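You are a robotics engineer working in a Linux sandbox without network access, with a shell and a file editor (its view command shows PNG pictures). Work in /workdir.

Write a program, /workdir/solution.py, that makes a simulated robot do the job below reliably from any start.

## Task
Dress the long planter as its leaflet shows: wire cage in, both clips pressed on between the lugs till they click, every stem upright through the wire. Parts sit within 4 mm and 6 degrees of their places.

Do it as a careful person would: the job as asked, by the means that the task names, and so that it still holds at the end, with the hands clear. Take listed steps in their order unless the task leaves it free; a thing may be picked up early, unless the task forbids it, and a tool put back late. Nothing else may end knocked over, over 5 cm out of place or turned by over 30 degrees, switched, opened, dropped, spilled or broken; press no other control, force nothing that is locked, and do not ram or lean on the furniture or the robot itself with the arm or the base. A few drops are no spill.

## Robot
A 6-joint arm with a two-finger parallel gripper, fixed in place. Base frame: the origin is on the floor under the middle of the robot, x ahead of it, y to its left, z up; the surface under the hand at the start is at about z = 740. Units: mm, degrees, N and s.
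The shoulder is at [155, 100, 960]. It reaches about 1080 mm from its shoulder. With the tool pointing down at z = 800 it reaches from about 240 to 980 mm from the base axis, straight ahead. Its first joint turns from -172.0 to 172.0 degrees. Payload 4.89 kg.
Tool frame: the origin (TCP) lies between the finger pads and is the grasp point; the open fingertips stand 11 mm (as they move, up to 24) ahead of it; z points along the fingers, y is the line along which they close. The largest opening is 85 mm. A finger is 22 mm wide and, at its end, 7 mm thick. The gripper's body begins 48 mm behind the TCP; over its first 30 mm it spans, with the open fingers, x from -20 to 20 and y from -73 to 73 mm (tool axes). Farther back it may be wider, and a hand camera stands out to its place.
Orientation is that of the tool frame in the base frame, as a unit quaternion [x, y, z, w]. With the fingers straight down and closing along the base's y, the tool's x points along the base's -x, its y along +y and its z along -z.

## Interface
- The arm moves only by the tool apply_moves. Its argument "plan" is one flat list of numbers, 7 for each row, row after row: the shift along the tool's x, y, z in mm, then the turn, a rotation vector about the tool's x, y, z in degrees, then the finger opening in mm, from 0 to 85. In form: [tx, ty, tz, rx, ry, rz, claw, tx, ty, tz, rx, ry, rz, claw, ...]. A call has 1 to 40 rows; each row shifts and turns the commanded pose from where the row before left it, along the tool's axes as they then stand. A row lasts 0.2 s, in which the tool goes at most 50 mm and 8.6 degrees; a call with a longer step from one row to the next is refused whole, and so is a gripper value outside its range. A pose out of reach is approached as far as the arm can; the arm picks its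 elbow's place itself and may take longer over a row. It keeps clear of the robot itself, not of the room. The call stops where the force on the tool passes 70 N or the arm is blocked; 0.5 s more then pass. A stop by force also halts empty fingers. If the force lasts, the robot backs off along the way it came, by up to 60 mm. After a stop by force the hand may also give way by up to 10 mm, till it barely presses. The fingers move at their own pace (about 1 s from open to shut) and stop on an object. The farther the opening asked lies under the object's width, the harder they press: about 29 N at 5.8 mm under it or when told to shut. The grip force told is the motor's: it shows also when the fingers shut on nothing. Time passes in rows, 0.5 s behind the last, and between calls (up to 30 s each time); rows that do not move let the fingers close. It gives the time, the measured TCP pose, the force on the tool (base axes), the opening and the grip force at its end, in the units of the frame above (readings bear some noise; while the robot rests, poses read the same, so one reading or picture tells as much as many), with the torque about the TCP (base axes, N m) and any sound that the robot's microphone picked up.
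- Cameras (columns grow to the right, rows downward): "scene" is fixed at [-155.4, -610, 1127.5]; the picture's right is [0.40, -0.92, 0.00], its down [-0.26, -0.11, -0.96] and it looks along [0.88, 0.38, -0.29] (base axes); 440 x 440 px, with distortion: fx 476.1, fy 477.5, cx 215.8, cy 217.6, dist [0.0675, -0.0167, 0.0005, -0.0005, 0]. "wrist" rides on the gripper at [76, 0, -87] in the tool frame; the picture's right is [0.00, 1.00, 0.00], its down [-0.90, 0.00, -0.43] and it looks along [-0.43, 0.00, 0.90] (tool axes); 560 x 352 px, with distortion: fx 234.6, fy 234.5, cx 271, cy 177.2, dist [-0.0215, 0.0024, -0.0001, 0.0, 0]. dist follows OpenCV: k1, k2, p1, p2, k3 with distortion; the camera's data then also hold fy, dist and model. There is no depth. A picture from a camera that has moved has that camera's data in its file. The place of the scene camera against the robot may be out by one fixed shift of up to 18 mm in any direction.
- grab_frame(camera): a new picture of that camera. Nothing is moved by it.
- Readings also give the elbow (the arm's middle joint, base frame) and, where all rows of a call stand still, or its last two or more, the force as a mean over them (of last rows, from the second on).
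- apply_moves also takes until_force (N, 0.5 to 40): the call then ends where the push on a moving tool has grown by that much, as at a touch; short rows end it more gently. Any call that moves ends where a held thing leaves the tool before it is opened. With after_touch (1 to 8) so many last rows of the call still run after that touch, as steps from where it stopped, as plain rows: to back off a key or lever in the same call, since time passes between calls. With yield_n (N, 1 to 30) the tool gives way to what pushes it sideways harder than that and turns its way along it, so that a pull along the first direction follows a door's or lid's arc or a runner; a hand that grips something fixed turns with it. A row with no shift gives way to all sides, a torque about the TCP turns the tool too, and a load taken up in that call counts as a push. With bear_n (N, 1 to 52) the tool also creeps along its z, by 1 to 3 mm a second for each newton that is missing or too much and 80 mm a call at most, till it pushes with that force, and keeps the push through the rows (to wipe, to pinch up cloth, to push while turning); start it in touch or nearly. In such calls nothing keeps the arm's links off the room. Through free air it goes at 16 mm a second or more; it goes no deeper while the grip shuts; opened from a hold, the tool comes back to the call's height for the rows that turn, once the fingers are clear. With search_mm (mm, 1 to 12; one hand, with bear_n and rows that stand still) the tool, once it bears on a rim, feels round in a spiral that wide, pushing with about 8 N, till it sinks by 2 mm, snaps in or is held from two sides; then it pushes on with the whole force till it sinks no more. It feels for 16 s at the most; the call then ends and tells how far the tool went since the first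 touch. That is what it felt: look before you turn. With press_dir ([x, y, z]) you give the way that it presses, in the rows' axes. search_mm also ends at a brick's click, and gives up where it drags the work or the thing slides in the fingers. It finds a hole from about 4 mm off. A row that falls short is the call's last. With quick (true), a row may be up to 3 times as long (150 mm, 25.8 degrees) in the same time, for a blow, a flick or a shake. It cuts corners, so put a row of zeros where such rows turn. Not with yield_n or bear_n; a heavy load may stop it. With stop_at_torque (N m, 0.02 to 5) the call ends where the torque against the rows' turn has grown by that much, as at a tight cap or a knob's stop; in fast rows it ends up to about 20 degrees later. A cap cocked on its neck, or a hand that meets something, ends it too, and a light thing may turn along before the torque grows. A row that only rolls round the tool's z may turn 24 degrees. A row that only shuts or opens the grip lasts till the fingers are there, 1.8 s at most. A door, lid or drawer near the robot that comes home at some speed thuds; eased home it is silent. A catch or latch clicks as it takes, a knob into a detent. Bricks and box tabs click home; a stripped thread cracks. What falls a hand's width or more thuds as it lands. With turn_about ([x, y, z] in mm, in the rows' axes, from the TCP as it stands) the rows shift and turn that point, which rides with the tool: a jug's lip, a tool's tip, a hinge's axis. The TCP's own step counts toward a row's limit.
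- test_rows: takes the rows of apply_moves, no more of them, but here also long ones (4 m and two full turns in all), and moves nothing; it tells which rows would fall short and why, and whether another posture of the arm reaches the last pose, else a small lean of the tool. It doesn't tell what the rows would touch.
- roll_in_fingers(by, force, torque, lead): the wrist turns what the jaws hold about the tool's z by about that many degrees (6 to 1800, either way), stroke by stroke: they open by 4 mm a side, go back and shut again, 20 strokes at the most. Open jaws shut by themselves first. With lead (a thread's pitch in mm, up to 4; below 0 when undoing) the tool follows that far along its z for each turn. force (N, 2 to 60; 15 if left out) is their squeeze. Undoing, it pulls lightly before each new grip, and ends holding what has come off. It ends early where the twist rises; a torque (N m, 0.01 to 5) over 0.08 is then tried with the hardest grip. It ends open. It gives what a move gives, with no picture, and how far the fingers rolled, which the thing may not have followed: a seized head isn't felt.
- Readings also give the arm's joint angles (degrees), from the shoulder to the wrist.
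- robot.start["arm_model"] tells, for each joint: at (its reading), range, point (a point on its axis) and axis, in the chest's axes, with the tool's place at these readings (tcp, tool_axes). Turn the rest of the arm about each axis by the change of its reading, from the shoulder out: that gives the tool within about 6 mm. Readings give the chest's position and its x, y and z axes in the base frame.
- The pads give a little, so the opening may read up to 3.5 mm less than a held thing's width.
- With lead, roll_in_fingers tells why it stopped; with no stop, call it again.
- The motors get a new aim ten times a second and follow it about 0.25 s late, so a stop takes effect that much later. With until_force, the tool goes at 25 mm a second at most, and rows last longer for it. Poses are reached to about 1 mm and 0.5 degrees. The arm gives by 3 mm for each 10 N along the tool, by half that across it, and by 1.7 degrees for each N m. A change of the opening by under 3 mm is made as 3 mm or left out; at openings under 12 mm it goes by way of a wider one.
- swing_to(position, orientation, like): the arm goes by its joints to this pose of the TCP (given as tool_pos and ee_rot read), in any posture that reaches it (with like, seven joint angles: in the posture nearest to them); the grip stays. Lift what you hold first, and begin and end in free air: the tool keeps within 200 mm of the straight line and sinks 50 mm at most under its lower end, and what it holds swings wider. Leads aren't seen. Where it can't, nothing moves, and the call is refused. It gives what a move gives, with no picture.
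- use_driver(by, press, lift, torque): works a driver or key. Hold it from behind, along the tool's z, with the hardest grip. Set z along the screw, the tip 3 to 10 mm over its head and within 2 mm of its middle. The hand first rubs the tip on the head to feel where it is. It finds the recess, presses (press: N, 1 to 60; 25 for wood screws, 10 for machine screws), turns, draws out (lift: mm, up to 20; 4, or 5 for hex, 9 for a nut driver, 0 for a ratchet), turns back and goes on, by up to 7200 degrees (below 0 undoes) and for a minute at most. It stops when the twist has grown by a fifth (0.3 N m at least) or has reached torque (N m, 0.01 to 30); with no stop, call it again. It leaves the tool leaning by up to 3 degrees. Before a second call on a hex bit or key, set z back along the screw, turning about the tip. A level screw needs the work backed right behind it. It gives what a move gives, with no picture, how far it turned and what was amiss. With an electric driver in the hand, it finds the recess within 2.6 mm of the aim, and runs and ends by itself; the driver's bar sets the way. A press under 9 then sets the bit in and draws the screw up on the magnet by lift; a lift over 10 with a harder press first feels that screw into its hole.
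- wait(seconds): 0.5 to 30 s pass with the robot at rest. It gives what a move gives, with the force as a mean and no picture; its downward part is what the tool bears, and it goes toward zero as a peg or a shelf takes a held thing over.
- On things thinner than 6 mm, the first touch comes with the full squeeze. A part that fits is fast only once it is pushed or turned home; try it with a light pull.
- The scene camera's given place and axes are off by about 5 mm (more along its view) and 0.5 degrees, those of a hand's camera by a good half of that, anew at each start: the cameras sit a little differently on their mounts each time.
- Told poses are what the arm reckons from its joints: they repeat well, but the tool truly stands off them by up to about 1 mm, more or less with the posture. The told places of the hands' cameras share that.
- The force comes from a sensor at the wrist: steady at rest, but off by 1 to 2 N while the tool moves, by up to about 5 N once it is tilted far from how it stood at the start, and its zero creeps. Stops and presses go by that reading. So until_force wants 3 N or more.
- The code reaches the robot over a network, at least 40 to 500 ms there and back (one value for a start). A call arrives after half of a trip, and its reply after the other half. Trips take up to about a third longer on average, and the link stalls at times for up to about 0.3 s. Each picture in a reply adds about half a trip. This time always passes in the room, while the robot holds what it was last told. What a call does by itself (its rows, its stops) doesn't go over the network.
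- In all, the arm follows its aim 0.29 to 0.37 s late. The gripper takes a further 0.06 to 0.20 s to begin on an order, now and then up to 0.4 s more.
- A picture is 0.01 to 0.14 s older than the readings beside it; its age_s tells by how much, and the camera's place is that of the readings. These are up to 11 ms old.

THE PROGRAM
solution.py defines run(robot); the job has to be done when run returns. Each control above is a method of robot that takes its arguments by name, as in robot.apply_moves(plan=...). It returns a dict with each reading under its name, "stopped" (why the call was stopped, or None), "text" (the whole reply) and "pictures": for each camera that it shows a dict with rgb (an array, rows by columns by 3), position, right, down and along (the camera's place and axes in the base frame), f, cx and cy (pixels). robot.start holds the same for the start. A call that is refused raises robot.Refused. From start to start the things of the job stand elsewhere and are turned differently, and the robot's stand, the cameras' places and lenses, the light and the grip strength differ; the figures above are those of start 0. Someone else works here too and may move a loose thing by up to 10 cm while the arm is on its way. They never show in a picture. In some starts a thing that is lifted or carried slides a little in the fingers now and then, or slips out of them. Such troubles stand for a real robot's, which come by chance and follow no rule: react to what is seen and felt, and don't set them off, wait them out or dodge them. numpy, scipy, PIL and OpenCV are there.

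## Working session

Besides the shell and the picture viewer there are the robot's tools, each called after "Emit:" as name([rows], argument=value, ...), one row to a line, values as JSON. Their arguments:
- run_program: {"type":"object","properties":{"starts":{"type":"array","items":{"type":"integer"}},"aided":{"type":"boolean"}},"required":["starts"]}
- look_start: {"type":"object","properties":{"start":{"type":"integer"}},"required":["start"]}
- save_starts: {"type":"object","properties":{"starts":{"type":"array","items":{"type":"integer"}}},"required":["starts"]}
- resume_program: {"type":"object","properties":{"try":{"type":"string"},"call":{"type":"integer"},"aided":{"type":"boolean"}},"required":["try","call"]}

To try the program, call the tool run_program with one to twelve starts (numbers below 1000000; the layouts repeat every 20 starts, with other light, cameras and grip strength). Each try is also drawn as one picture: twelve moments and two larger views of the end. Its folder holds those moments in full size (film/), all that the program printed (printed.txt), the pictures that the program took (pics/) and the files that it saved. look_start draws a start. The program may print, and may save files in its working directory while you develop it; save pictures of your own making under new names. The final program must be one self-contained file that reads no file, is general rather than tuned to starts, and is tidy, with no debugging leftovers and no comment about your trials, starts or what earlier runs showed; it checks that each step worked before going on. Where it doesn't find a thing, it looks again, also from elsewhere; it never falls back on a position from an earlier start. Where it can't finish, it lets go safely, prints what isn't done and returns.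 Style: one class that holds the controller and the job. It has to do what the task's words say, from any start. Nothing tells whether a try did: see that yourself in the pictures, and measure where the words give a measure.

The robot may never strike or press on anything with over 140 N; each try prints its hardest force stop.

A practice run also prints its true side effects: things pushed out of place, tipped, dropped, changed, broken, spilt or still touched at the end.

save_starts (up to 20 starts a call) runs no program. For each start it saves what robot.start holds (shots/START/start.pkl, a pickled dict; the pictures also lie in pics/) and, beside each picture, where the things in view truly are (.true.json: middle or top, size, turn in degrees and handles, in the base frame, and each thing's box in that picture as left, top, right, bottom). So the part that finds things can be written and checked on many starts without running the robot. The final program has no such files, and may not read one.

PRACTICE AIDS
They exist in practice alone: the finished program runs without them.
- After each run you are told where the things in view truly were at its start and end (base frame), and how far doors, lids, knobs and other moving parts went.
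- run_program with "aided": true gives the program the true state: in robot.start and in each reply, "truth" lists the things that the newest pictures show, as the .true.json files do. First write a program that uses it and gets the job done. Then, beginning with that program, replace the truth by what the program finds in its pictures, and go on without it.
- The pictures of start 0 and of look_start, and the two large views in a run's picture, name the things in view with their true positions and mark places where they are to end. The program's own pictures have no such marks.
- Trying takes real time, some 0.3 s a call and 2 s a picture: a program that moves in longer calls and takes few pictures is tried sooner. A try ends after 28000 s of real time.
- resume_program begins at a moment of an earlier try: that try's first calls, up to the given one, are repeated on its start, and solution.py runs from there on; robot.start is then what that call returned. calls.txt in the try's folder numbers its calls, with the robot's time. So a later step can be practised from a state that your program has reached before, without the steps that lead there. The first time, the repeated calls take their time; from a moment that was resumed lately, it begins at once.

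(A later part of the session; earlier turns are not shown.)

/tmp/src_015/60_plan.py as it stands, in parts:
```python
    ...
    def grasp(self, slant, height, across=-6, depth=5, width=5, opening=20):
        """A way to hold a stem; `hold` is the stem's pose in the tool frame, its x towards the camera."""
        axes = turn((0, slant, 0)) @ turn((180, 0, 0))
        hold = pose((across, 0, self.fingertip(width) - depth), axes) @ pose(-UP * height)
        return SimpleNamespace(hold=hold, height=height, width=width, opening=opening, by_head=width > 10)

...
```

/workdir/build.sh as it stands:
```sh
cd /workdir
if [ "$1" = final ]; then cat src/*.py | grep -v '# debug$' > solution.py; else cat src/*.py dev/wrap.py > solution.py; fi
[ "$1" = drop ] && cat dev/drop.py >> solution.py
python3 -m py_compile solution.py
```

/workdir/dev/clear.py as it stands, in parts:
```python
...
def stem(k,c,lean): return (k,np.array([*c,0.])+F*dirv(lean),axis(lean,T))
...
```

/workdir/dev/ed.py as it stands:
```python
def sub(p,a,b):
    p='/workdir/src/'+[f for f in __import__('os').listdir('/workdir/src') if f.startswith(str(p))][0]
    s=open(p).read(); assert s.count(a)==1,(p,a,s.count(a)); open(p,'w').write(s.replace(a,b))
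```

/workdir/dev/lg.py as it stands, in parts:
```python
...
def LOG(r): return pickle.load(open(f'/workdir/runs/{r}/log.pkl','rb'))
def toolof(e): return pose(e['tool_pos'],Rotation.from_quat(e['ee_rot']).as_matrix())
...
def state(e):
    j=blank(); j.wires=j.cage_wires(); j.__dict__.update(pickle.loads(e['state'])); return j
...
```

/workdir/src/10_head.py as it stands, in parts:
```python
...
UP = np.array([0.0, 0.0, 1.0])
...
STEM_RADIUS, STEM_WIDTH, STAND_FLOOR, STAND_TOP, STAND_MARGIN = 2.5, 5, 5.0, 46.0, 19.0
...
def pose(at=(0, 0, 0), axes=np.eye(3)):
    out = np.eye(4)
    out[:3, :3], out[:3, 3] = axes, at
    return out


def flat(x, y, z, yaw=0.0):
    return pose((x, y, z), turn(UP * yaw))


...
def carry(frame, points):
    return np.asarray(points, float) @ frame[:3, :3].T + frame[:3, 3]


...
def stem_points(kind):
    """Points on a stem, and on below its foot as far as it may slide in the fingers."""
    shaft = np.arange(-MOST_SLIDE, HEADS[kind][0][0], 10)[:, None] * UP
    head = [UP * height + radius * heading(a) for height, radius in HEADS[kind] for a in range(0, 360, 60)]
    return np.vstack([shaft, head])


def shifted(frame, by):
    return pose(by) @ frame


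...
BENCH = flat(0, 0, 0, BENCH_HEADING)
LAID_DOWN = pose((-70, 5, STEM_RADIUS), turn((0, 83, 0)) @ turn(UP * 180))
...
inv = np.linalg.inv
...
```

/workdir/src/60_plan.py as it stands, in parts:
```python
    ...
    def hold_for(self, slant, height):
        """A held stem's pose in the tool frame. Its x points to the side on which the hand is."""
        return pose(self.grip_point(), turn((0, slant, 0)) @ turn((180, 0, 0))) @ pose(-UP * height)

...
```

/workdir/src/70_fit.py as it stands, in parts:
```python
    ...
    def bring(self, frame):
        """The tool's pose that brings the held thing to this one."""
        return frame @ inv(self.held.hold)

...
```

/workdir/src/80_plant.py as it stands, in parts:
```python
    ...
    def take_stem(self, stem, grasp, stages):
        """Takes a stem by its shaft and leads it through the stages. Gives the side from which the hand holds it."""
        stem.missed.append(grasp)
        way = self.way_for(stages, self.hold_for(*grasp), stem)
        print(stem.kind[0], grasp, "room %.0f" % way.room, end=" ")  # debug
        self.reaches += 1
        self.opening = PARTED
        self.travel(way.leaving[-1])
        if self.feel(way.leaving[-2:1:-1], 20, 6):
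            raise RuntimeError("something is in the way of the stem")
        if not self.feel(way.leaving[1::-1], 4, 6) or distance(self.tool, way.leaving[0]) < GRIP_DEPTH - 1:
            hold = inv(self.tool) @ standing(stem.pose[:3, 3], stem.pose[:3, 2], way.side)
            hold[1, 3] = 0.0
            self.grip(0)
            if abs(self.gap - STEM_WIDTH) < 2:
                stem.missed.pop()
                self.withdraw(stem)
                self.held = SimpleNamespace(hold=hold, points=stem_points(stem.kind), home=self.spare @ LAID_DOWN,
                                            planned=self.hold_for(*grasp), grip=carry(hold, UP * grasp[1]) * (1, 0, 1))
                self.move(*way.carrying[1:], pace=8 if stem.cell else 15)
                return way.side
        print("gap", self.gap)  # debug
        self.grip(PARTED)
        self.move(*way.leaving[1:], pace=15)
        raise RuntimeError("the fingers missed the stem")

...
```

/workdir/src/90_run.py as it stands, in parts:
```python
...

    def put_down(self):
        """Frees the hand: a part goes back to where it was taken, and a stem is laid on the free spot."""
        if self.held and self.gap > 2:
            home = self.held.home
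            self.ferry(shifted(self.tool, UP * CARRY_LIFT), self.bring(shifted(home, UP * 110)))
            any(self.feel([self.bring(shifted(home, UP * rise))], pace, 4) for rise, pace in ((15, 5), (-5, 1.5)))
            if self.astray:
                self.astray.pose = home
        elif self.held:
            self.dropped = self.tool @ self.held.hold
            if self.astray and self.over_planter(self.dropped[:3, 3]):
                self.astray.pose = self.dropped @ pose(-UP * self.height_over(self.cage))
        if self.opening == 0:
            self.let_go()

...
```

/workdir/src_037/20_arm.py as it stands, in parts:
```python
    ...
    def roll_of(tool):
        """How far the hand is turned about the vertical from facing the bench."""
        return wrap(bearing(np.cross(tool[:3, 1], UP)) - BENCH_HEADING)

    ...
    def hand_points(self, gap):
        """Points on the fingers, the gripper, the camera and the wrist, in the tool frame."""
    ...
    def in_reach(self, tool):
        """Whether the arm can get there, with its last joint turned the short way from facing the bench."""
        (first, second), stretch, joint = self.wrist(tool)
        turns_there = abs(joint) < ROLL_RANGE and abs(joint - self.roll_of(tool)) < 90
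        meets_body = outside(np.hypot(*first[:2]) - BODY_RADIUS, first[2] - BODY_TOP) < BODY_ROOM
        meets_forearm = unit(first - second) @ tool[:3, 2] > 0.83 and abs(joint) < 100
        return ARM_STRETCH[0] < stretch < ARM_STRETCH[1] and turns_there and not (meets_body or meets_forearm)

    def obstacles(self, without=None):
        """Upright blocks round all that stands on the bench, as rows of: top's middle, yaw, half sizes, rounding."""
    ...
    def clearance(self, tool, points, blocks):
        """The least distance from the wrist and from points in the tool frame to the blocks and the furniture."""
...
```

```bash
cd /workdir; ls runs/032_start84 | head; cat runs/032_start84/printed.txt; cat dev/fp.py; cat dev/ed.py; cat dev/wrap.py
```

```text
calls.txt
film
film.png
pics
printed.txt
solution.py
Not done: the dahlia stem at 0, 0.
exec(open('/workdir/dev/lg.py').read().split("if __name__")[0])
@functools.cache
def CALLS(r): return [(int(l.split()[0]),float(l.split()[1]),l.split()[3]) for l in open(f'/workdir/runs/{r}/calls.txt')]
@functools.cache
def PICS(r):
    fs=sorted(glob.glob(f'/workdir/runs/{r}/pics/*_wrist.png'),key=lambda f:int(f.split('/')[-1].split('_')[0])); ns=[n for n,t,c in CALLS(r) if c=='grab_frame']
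    return dict(zip(ns,fs[len(fs)-len(ns):]))
def ptool(r,n):
    d=json.load(open(PICS(r)[n][:-3]+'json')); return pose(d['position'],np.array([d['right'],d['down'],d['along']]).T)@inv(MOUNT)
def lst(r,a,b):
    last=0
    for n,t,c in CALLS(r):
        if c=='grab_frame':
            if a<=n<=b:
                T=ptool(r,n); print('%d(+%d) %ds %s r%d s%d'%(n,n-last-1,t,carry(inv(BENCH),T[:3,3]).round().astype(int),PlanterDresser.roll_of(T),180-tilt(T)),end=' | ')
            last=n
    print()
if __name__=='__main__' and sys.argv[0].endswith('fp.py'):
    a=sys.argv
    if a[1]=='l': lst(a[2],int(a[3]),int(a[4]))
    if a[1]=='s': show([(x.split(':')[0],int(n)) for x in a[2].split() for n in x.split(':')[1].split(',')],float(a[3]),int(a[4]),eval(a[5]) if len(a)>5 else None)
def sub(p,a,b):
    p='/workdir/src/'+[f for f in __import__('os').listdir('/workdir/src') if f.startswith(str(p))][0]
    s=open(p).read(); assert s.count(a)==1,(p,a,s.count(a)); open(p,'w').write(s.replace(a,b))


import pickle, sys, traceback, time
CAP = 470
class Enough(BaseException): pass
class Spy:
    def __init__(s, robot):
        s.r = robot; s.start = robot.start; s.Refused = robot.Refused; s.log = []; s.job = None; s.t0 = time.time()
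    def __getattr__(s, name):
        def call(**k):
            if len(s.log) >= CAP or time.time() - s.t0 > 2700: raise Enough()
            d = getattr(s.r, name)(**k)
            f = sys._getframe(1); names = []
            while f and f.f_code.co_name != 'run': names.append(f.f_code.co_name); f = f.f_back
            e = {x: d.get(x) for x in ('stopped', 'time_s', 'tool_pos', 'ee_rot', 'force', 'wrist_torque', 'finger_gap', 'truth')}
            e.update(n=len(s.log) + 1, call=name, where='<'.join(names), heard=[x for x in d['text'].split('\n') if 'heard' in x], opts={a: b for a, b in k.items() if a != 'plan'}, real=time.time() - s.t0)
            j = s.job
            if j: e['state'] = pickle.dumps({k: getattr(j, k) for k in 'mount_error planter cage spare stems stands clipped tool aim gap opening held astray'.split()})
            s.log.append(e)
            return d
        return call
def run(robot):
    import builtins, io
    np.set_printoptions(suppress=True, precision=1, linewidth=200)
    spy = Spy(robot); job = PlanterDresser(spy); spy.job = job
    out = io.StringIO(); globals()['print'] = lambda *a, **k: builtins.print(*a, **k, file=out)
    try: job.run()
    except Enough: print('CAP')
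    except Exception: print(traceback.format_exc()[-700:])
    finally:
        pickle.dump(spy.log, open('log.pkl', 'wb')); open('out.txt', 'w').write(out.getvalue())
        builtins.print(out.getvalue().strip().split('\n')[-1][-200:], len(spy.log), 'calls', job.reply['time_s'], 'cpu %.0f real %.0f' % (time.process_time(), time.time() - spy.t0))
```

```bash
cd /workdir; cat src/50_stems.py
```

```text
    # ------------------------------------------------------------------ finding stems

    def shaft_rating(self, view, points, tangent, blur):
        """How much the picture looks like a shaft at these points, green or dark against the light, from 0 to 1."""
        pixels, scale = self.project(view, points)
        reach = scale * (STEM_RADIUS + 1) + blur
        left, on, right = self.across(view, "shaft", blur, points, tangent, reach)
        green = on - (left + right) / 2 - 0.3 * np.abs(left - right)
        left, on, right = self.across(view, "grey", blur, points, tangent, reach)
        dark = 0.2 * (np.minimum(left, right) - on - 0.2)
        return np.tanh(3 * np.maximum(np.maximum(green, dark), 0)) * self.in_sight(view, pixels)

    def fit_shaft(self, views, stem, heights, seen=None, blurs=(2.0, 1.0), oddity=lambda foot, axis: 0.0):
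        """Shifts and tilts a stem's pose till its shaft matches at those heights that each view has `seen`."""
        seen = np.ones((len(views), len(heights))) if seen is None else seen
        middle = pose(UP * heights.mean())

        def moved(s):
            return stem @ middle @ nudge([s[0], s[1], 0, s[2], s[3], 0]) @ inv(middle)

        def ratings(trial, blur):
            points = carry(trial, heights[:, None] * UP)
            return seen * [self.shaft_rating(view, points, trial[:3, 2], blur) for view in views]

        def score(trial, blur):
            return ratings(trial, blur).sum() - oddity(trial[:3, 3], trial[:3, 2])

        for blur in blurs:
            stem = moved(self.climb(lambda s: score(moved(s), blur) - 0.01 * s @ s, (1, 1, 1.5, 1.5)))
        return stem, ratings(stem, blurs[-1]).sum(1) / np.maximum(seen.sum(1), 1)

    def shaft_candidates(self, views, middle, reach):
        """Places round `middle` where all pictures show an upright shaft over the stand's top."""
        cell = 2.0
        grid = np.mgrid[-reach:reach:cell, -reach:reach:cell].transpose(1, 2, 0) + middle[:2]
        votes = np.zeros((len(views),) + grid.shape[:2])
        for vote, view in zip(votes, views):
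            for height in range(50, 110, 6):
                points = np.dstack([grid, np.full(vote.shape, BENCH_Z + STAND_FLOOR + height)])
                vote += self.shaft_rating(view, points, UP, 1.5) / 10
        score = np.sqrt(votes).mean(0) ** 2
        peaks = (score == ndimage.maximum_filter(score, 7)) & (score > 0.06)
        return [flat(*place, BENCH_Z + STAND_FLOOR) for place in grid[peaks][np.argsort(-score[peaks])][:25]]

    def head_rating(self, view, stem, kind):
        """The share of the place of this kind's head that has its colour, or None if it is out of sight."""
        low, high = HEADS[kind][0][0], HEADS[kind][-1][0]
        spots = [(0, 0, 0)] + [radius * heading(a) for radius in (5, 10) for a in range(0, 360, 45)]
        pixels = self.project(view, carry(stem, np.array(spots) + UP * min((low + high) / 2, low + 18)))[0]
        if not self.in_sight(view, pixels).all():
            return None
        wire, yellow, grey = (self.sample(view, layer, 1.0, pixels) for layer in ("wire", "yellow", "grey"))
        red, green = -wire, 0.6 * wire + 0.4 * yellow
        return np.mean({
            "dahlia": (red > 0.35) & (red < 1.2) & (yellow < 0.17),
            "orange": (red > 0.65) & (yellow > 0.1),
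            "sprig": (green > 0.06) & (red < 0.02),
            "white": 0.8 * ((green < 0.08) & (red < 0.25) & (grey > np.median(view.log) - 0.4)),
            "red": (red > 0.85) & (yellow < 0.15),
        }[kind])

    def name_stem(self, views, stem):
        """The kind whose head the pictures show on this shaft, and how surely."""
        votes = {}
        for kind in HEADS:
            ratings = [rating for view in views if (rating := self.head_rating(view, stem, kind)) is not None]
            votes[kind] = np.mean(np.sqrt(ratings)) ** 2 if len(ratings) > 1 else 0.0
        kind = max(votes, key=votes.get)
        return kind, votes[kind]

    def stems_in(self, views, middle):
        """The stems that stand round `middle` outside the planter."""
        found = []
        for place in self.shaft_candidates(views, middle, 200):
            stem, _ = self.fit_shaft(views, place, np.arange(STAND_TOP, 108, 2))
            kind, _ = self.name_stem(views, stem)
            stem, ratings = self.fit_shaft(views, stem, np.arange(STAND_TOP, HEADS[kind][0][0] - 8, 2), blurs=(1.0,))
            kind, sureness = self.name_stem(views, stem)
            shaft = np.mean(np.sqrt(ratings)) ** 2 * (2.5 if kind == "sprig" else 1)
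            if shaft > 0.18 and sureness > 0.45 and tilt(stem) < 9 and not self.over_planter(stem[:3, 3]):
                found.append(SimpleNamespace(kind=kind, pose=stem, score=shaft * sureness, cell=None, missed=[]))
        return found

    # ------------------------------------------------------------------ measuring stems

    def over_planter(self, point):
        return (np.abs(carry(inv(self.planter), point)[:2]) < PLANTER_HALF).all()

    def bare_heights(self, stem):
        """The heights over the foot at which a standing stem's shaft can be seen."""
        return np.arange(6 if self.over_planter(stem.pose[:3, 3]) else STAND_TOP, HEADS[stem.kind][0][0] - 4, 2.0)

    def visible(self, eye, points, stem):
        """Which points of a stem no head, no other shaft, the planter or the side table hides from the eye."""
        def at(z):
            part = np.maximum((z - points[..., 2:]) / (eye[2] - points[..., 2:]), 0)
            return points + part * (eye - points), part[..., 0] > 0

        crossing, below = at(self.planter[2, 3] + PLANTER_RIM)
        x, y, _ = np.moveaxis(np.abs(carry(inv(self.planter), crossing)), -1, 0)
        inside = (x < CLIP_X - CLIP_HALF[1] - 3) & (y < PLANTER_HALF[1] - 4)
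        beyond = (x > PLANTER_HALF[0] + 4) | (y > PLANTER_HALF[1] + 4)
        clear = ~below | (inside if self.over_planter(stem.pose[:3, 3]) else beyond)
        x, y, _ = np.moveaxis(carry(inv(BENCH), at(SIDE_TABLE_CORNER[2])[0]), -1, 0)
        clear &= (x < SIDE_TABLE_CORNER[0]) | (y > SIDE_TABLE_CORNER[1])
        rays = unit(points - eye)
        for other in self.stems:
            foot, axis = other.pose[:3, 3], other.pose[:3, 2]
            for height, radius in HEADS[other.kind]:
                crossing, below = at(foot[2] + height)
                clear &= ~below | (np.linalg.norm(crossing - foot - axis * height, axis=-1) > radius + 2)
            if other is not stem:
                normal = np.cross(axis, rays)
                height = (np.cross(eye - foot, rays) * normal).sum(-1) / (normal ** 2).sum(-1)
                clear &= (np.abs(unit(normal) @ (foot - eye)) > 6.5) | (height < 0) | (height > HEADS[other.kind][0][0])
        return clear

    @staticmethod
    def insight(eye, stem, heights):
        """What a view of a shaft at these heights tells about the places of its foot and of its point 100 mm up."""
        ray = carry(stem, UP * 70) - eye
        side = unit(np.cross(UP, ray))[:2]
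        rows = np.hstack([np.outer(1 - heights / 100, side), np.outer(heights / 100, side)])
        return rows.T @ rows * np.hypot(*unit(ray)[:2]) * 250 ** 2 / (ray @ ray)

    @staticmethod
    def doubt(insights):
        """About how many mm a fit to views with these insights may be off."""
        return np.trace(inv(sum(insights) + 1e-3 * np.eye(4))) ** 0.5

    def viewpoints_for(self, stem):
        """Tool poses for looking at a standing stem: the pair that tells most, then the best from other sides."""
        heights = self.bare_heights(stem)
        points = carry(stem.pose, heights[:, None] * UP)
        tools, insights = [], []
        for roll in range(-150, 151, 15):
            for slant in (22, 34, 46):
                tool = self.viewpoint(points.mean(0), BENCH_HEADING + roll, slant)
                if self.in_reach(tool) and self.clearance(tool, self.hand_points(85), []) > 20:
                    eye = carry(tool, CAMERA_AT)
                    seen = heights[self.visible(eye, points, stem)]
                    tools.append(tool)
                    insights.append(self.insight(eye, stem.pose, seen) * (1 - abs(roll) / 900))

        def doubt(chosen):
            return self.doubt([insights[i] for i in chosen])

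        def worst_doubt(added):
            """The doubt with one more view, should an earlier one have shown nothing, nor those like it."""
            return max(doubt([i for i in (*chosen, added) if abs(rolls[i] - rolls[blind]) > 20]) for blind in chosen)

        rolls = [self.roll_of(tool) for tool in tools]
        chosen = sorted(min(itertools.combinations(range(len(tools)), 2), key=doubt),
                        key=lambda i: abs(rolls[i] - self.roll_of(self.tool)))
        while len(chosen) < 5:
            chosen.append(min(set(range(len(tools))) - set(chosen), key=worst_doubt))
        return [tools[i] for i in chosen]

    def oddity(self, cell, feet, axes):
        """How unlikely a stem that was set into this cell is to stand so: far from its rest, or through other cells."""
        if not cell:
            return 0.0
        odd = 0.7 * np.log1p(np.sum((feet - self.at_rest(cell)[:3, 3])[..., :2] ** 2, -1) / 4)
        for deck in CAGE_DECKS:
            off = np.linalg.norm((feet + axes * deck - carry(self.cage, (*cell, 0)))[..., :2], axis=-1)
            odd = odd + np.clip(off - CELL_PLAY, 0, 2.5) ** 2
        return odd

    def fit_standing(self, stem, views, reach):
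        """The likeliest pose of a standing stem within `reach` of its cell or place, and how well it shows."""
        heights, eyes = self.bare_heights(stem), [view.told[:3, 3] for view in views]
        deck, oddity = CAGE_DECKS[1], functools.partial(self.oddity, stem.cell)
        pivot = carry(self.cage, (*stem.cell, deck)) if stem.cell else carry(stem.pose, UP * deck)
        steps = range(-reach, reach + 1, 2)
        pivots = pivot + np.array([[(x, y, 0)] for x in steps for y in steps if np.hypot(x, y) < reach + 0.5])
        leans = [(x, y, 0) for x in range(-4, 5) for y in range(-4, 5) if np.hypot(x, y) < 4.5]
        axes = unit(UP + 0.045 * np.array(leans))
        points = pivots[:, None] + axes[:, None] * (heights[::3, None] - deck)
        score = -oddity(pivots - axes * deck, axes) - 0.1 * np.linalg.norm(pivots - pivot, axis=-1)
        for view, eye in zip(views, eyes):
            seen = self.visible(eye, points[:, [len(axes) // 2]], stem)
            score = score + 3 * np.sum(self.shaft_rating(view, points, UP, 2.0) * seen, -1)
        place, axis = np.unravel_index(score.argmax(), score.shape)
        fitted = standing(pivots[place, 0] - axes[axis] * deck, axes[axis], 0)
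        for blur in (2.0, 1.0):
            points = carry(fitted, heights[:, None] * UP)
            seen = np.array([self.visible(eye, points, stem) * self.in_sight(view, self.project(view, points)[0])
                             for view, eye in zip(views, eyes)])
            fitted, ratings = self.fit_shaft(views, fitted, heights, seen, (blur,), oddity)
        shown = ratings > (0.09 if stem.kind == "sprig" else 0.15)
        doubt = self.doubt([self.insight(eye, fitted, heights[(row > 0.5) & good])
                            for eye, row, good in zip(eyes, seen, shown)])
        self.debug = ratings, seen.sum(1), doubt  # debug
        clear = doubt < 2.2 and tilt(fitted) < 20 and np.linalg.norm(carry(fitted, UP * deck) - pivot) < reach + 1.5
        fitted = fitted @ pose(UP * (stem.pose - fitted)[2, 3])
        return SimpleNamespace(pose=fitted, score=ratings @ seen.sum(1), clear=clear, doubt=doubt)

    def measure_stem(self, stem, content=lambda: True):
        """Looks at a standing stem from side after side, till it shows well and the result is `content`.

        Updates its pose and those of its neighbours. Gives the views, or None if it is not there.
        A planted stem whose shaft is too dim is known by its head.
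        """
        views = []
        for tool in self.viewpoints_for(stem):
            self.travel(tool)
            views.append(self.snap())
            if len(views) > 1:
                fit = self.fit_standing(stem, views, 6 if stem.cell else 14)
                if fit.clear:
                    stem.pose = fit.pose
                    if content() or len(views) > 3:
                        break
        if not fit.clear:
            wide = self.fit_standing(stem, views, 24)
            if wide.clear and wide.score > 1.5 * fit.score:
                stem.pose = wide.pose
            elif not stem.cell or sum((self.head_rating(view, stem.pose, stem.kind) or 0) > 0.4 for view in views) < 2:
                return None
        for other in self.stems:
            if 0 < distance(other.pose, stem.pose) < 80:
                fit = self.fit_standing(other, views, 6 if other.cell else 14)
                other.pose = fit.pose if fit.clear else other.pose
        return views
```

```bash
cd /workdir; cat > /tmp/e1.py <<'E'
exec(open('/workdir/dev/ed.py').read())
sub(80,'''                self.held = SimpleNamespace(hold=hold, points=stem_points(stem.kind), home=self.spare @ LAID_DOWN,
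                                            planned=self.hold_for(*grasp), grip=carry(hold, UP * grasp[1]) * (1, 0, 1))
''','''                self.held = SimpleNamespace(hold=hold, points=stem_points(stem.kind), planned=self.hold_for(*grasp),
                                            grip=carry(hold, UP * grasp[1]) * (1, 0, 1))
''')
sub(90,'''    def put_down(self):
''','''    def lying_place(self):
        """The held stem's pose as it lies on the free spot, turned so that the hand has room to lay it there."""
        points, blocks = self.hand_points(STEM_WIDTH), self.obstacles()

        def room(place):
            tools = [self.bring(shifted(place, UP * rise)) for rise in (20, 65, 110)]
            return min(10, *(self.clearance(tool, points, blocks) - 99 * (not self.in_reach(tool)) for tool in tools))

        return max((self.spare @ flat(0, 0, 0, yaw) @ pose((shift, 0, 0)) @ LAID_DOWN
                    for shift in (0, 25, 50) for yaw in (0, 180, 15, 165)), key=room)

    def put_down(self):
''')
sub(90,"            home = self.held.home\n","            home = self.lying_place() if self.astray else self.held.home\n")
E
python3 /tmp/e1.py; sh build.sh; cat > dev/t72.py <<'E'
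exec(open('/workdir/dev/lg.py').read())
import glob
for d in sorted(glob.glob('/workdir/runs/03[79]_*')):
    r=d.split('/')[-1]
    try: L=LOG(r)
    except Exception as e: continue
    for i,e in enumerate(L):
        if e['tool_pos'] and 'ferry<put_down' in e['where'] and 'ferry<put_down' not in L[i-1]['where']:
            j=state(e); j.tool=toolof(L[i-1]); j.gap=5
            if not j.astray or not j.held: continue
            pts,bl=j.hand_points(5),j.obstacles()
            def room(place): return min(j.clearance(t,pts,bl)-99*(not j.in_reach(t)) for t in [j.bring(shifted(place,UP*k)) for k in (20,65,110)])
            p=j.lying_place(); B=inv(BENCH)@p
            print(r[4:],e['n'],j.astray.kind,'old %.0f new %.0f'%(room(j.spare@LAID_DOWN),room(p)),B[:3,3].round(),(B[:3,2]*100).round(),'r%d'%j.roll_of(j.bring(p)))
E
python3 dev/t72.py; head -20 dev/h.py
```

```text
start11 238 sprig old 29 new 29 [505. 300. 742.] [  0. -99.  12.] r-89
start11 306 sprig old 9 new 9 [505. 300. 742.] [  0. -99.  12.] r-89
start11 383 white old 21 new 21 [505. 300. 742.] [  0. -99.  12.] r-89
start3 244 orange old -18 new 10 [487. 151. 742.] [28. 95. 12.] r73
start4 238 sprig old 29 new 29 [517. 290. 742.] [  0. -99.  12.] r-89
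start43 387 sprig old 29 new 29 [517. 288. 742.] [ -2. -99.  12.] r-91
start50 227 sprig old 26 new 26 [510. 294. 742.] [ -2. -99.  12.] r-91
start50 245 sprig old 29 new 29 [510. 294. 742.] [ -2. -99.  12.] r-91
start50 457 white old 24 new 24 [510. 294. 742.] [ -2. -99.  12.] r-91
start56 193 dahlia old 26 new 26 [494. 290. 742.] [  6. -99.  12.] r-86
start58 343 dahlia old 25 new 25 [516. 290. 742.] [ -1. -99.  12.] r-90
start58 435 orange old 29 new 29 [516. 290. 742.] [ -1. -99.  12.] r-90
start9 297 sprig old 24 new 24 [504. 287. 742.] [ -1. -99.  12.] r-90
start9 414 white old 29 new 29 [504. 287. 742.] [ -1. -99.  12.] r-90
start0 234 orange old 25 new 25 [512. 282. 742.] [ -1. -99.  12.] r-90
start1 182 orange old 21 new 21 [509. 284. 742.] [ 15. -98.  12.] r-81
start1 380 sprig old 24 new 24 [509. 284. 742.] [ 15. -98.  12.] r-81
start1 399 sprig old 17 new 17 [509. 284. 742.] [ 15. -98.  12.] r-81
start15 210 orange old 21 new 21 [513. 299. 742.] [ -5. -99.  12.] r-92
start15 322 sprig old 24 new 24 [513. 299. 742.] [ -5. -99.  12.] r-92
start15 387 sprig old 24 new 24 [513. 299. 742.] [ -5. -99.  12.] r-92
start15 451 sprig old 31 new 31 [513. 299. 742.] [ -5. -99.  12.] r-92
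start19 260 orange old 30 new 30 [496. 287. 742.] [ -0. -99.  12.] r-90
start19 404 white old -8 new 33 [485. 147. 742.] [ 0. 99. 12.] r89
start2 468 sprig old 32 new 32 [540. 284. 742.] [-18. -98.  12.] r-100
start5 211 dahlia old -5 new 10 [507. 151. 742.] [ 0. 99. 12.] r89
start6 258 orange old 21 new 21 [499. 297. 742.] [  3. -99.  12.] r-88
start6 323 sprig old 27 new 27 [499. 297. 742.] [  3. -99.  12.] r-88
start6 445 white old 29 new 29 [499. 297. 742.] [  3. -99.  12.] r-88
start7 143 dahlia old -13 new 11 [511. 153. 742.] [-1. 99. 12.] r90
start7 279 orange old 19 new 19 [519. 293. 742.] [  1. -99.  12.] r-88
start7 356 orange old 26 new 26 [519. 293. 742.] [  1. -99.  12.] r-89
start7 442 sprig old -13 new 10 [511. 153. 742.] [-1. 99. 12.] r91
start8 438 white old -17 new 12 [495. 163. 742.] [23. 97. 12.] r76
import sys,glob,pickle,time,os
sys.path.insert(0,'/workdir/dev')
src=''.join(open(f).read() for f in sorted(glob.glob('/workdir/src/*.py')))
exec(compile(src,'sol','exec'),globals())
np.set_printoptions(suppress=True,precision=2,linewidth=200)
def load(r): return pickle.load(open(r+'/shots.pkl','rb'))
def blank():
    j=PlanterDresser.__new__(PlanterDresser); j.mount_error=np.eye(4); j.clipped=[]; j.stands=[]; j.stems=[]; j.held=None; return j
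def tr(p,n): return [t for t in p['truth'] if n in t['name']]
def err(F,t): return np.r_[F[:2,3]-t['centre'][:2],wrap(bearing(F[:3,0])-t['yaw'],180)]
SS=(1,2,3,4,5,6,8,9,11,13,15,19)
def draw(j,view,rgb,pts,sc=3,col=(0,0,255)):
    im=cv2.resize(np.ascontiguousarray(rgb[...,::-1]),None,fx=sc,fy=sc,interpolation=cv2.INTER_CUBIC) if rgb.shape[1]==560 else rgb
    for q in j.project(view,pts)[0].reshape(-1,2): cv2.circle(im,tuple(np.int32(((q+.5)*sc-.5)*16)),12,col,-1,cv2.LINE_AA,4)
    return im
MOUNT = pose(CAMERA_AT, turn((0, -25.47, 0)) @ turn(UP * 90))
```

```bash
cd /workdir; sh build.sh final; awk 'length>120' solution.py; grep -n debug solution.py; python3 -m pyflakes solution.py 2>&1 | head; wc -l solution.py; cp solution.py final_040.py; rm -rf src_040; cp -r src src_040
```

```text
python3.13: No module named pyflakes
1668 solution.py
```

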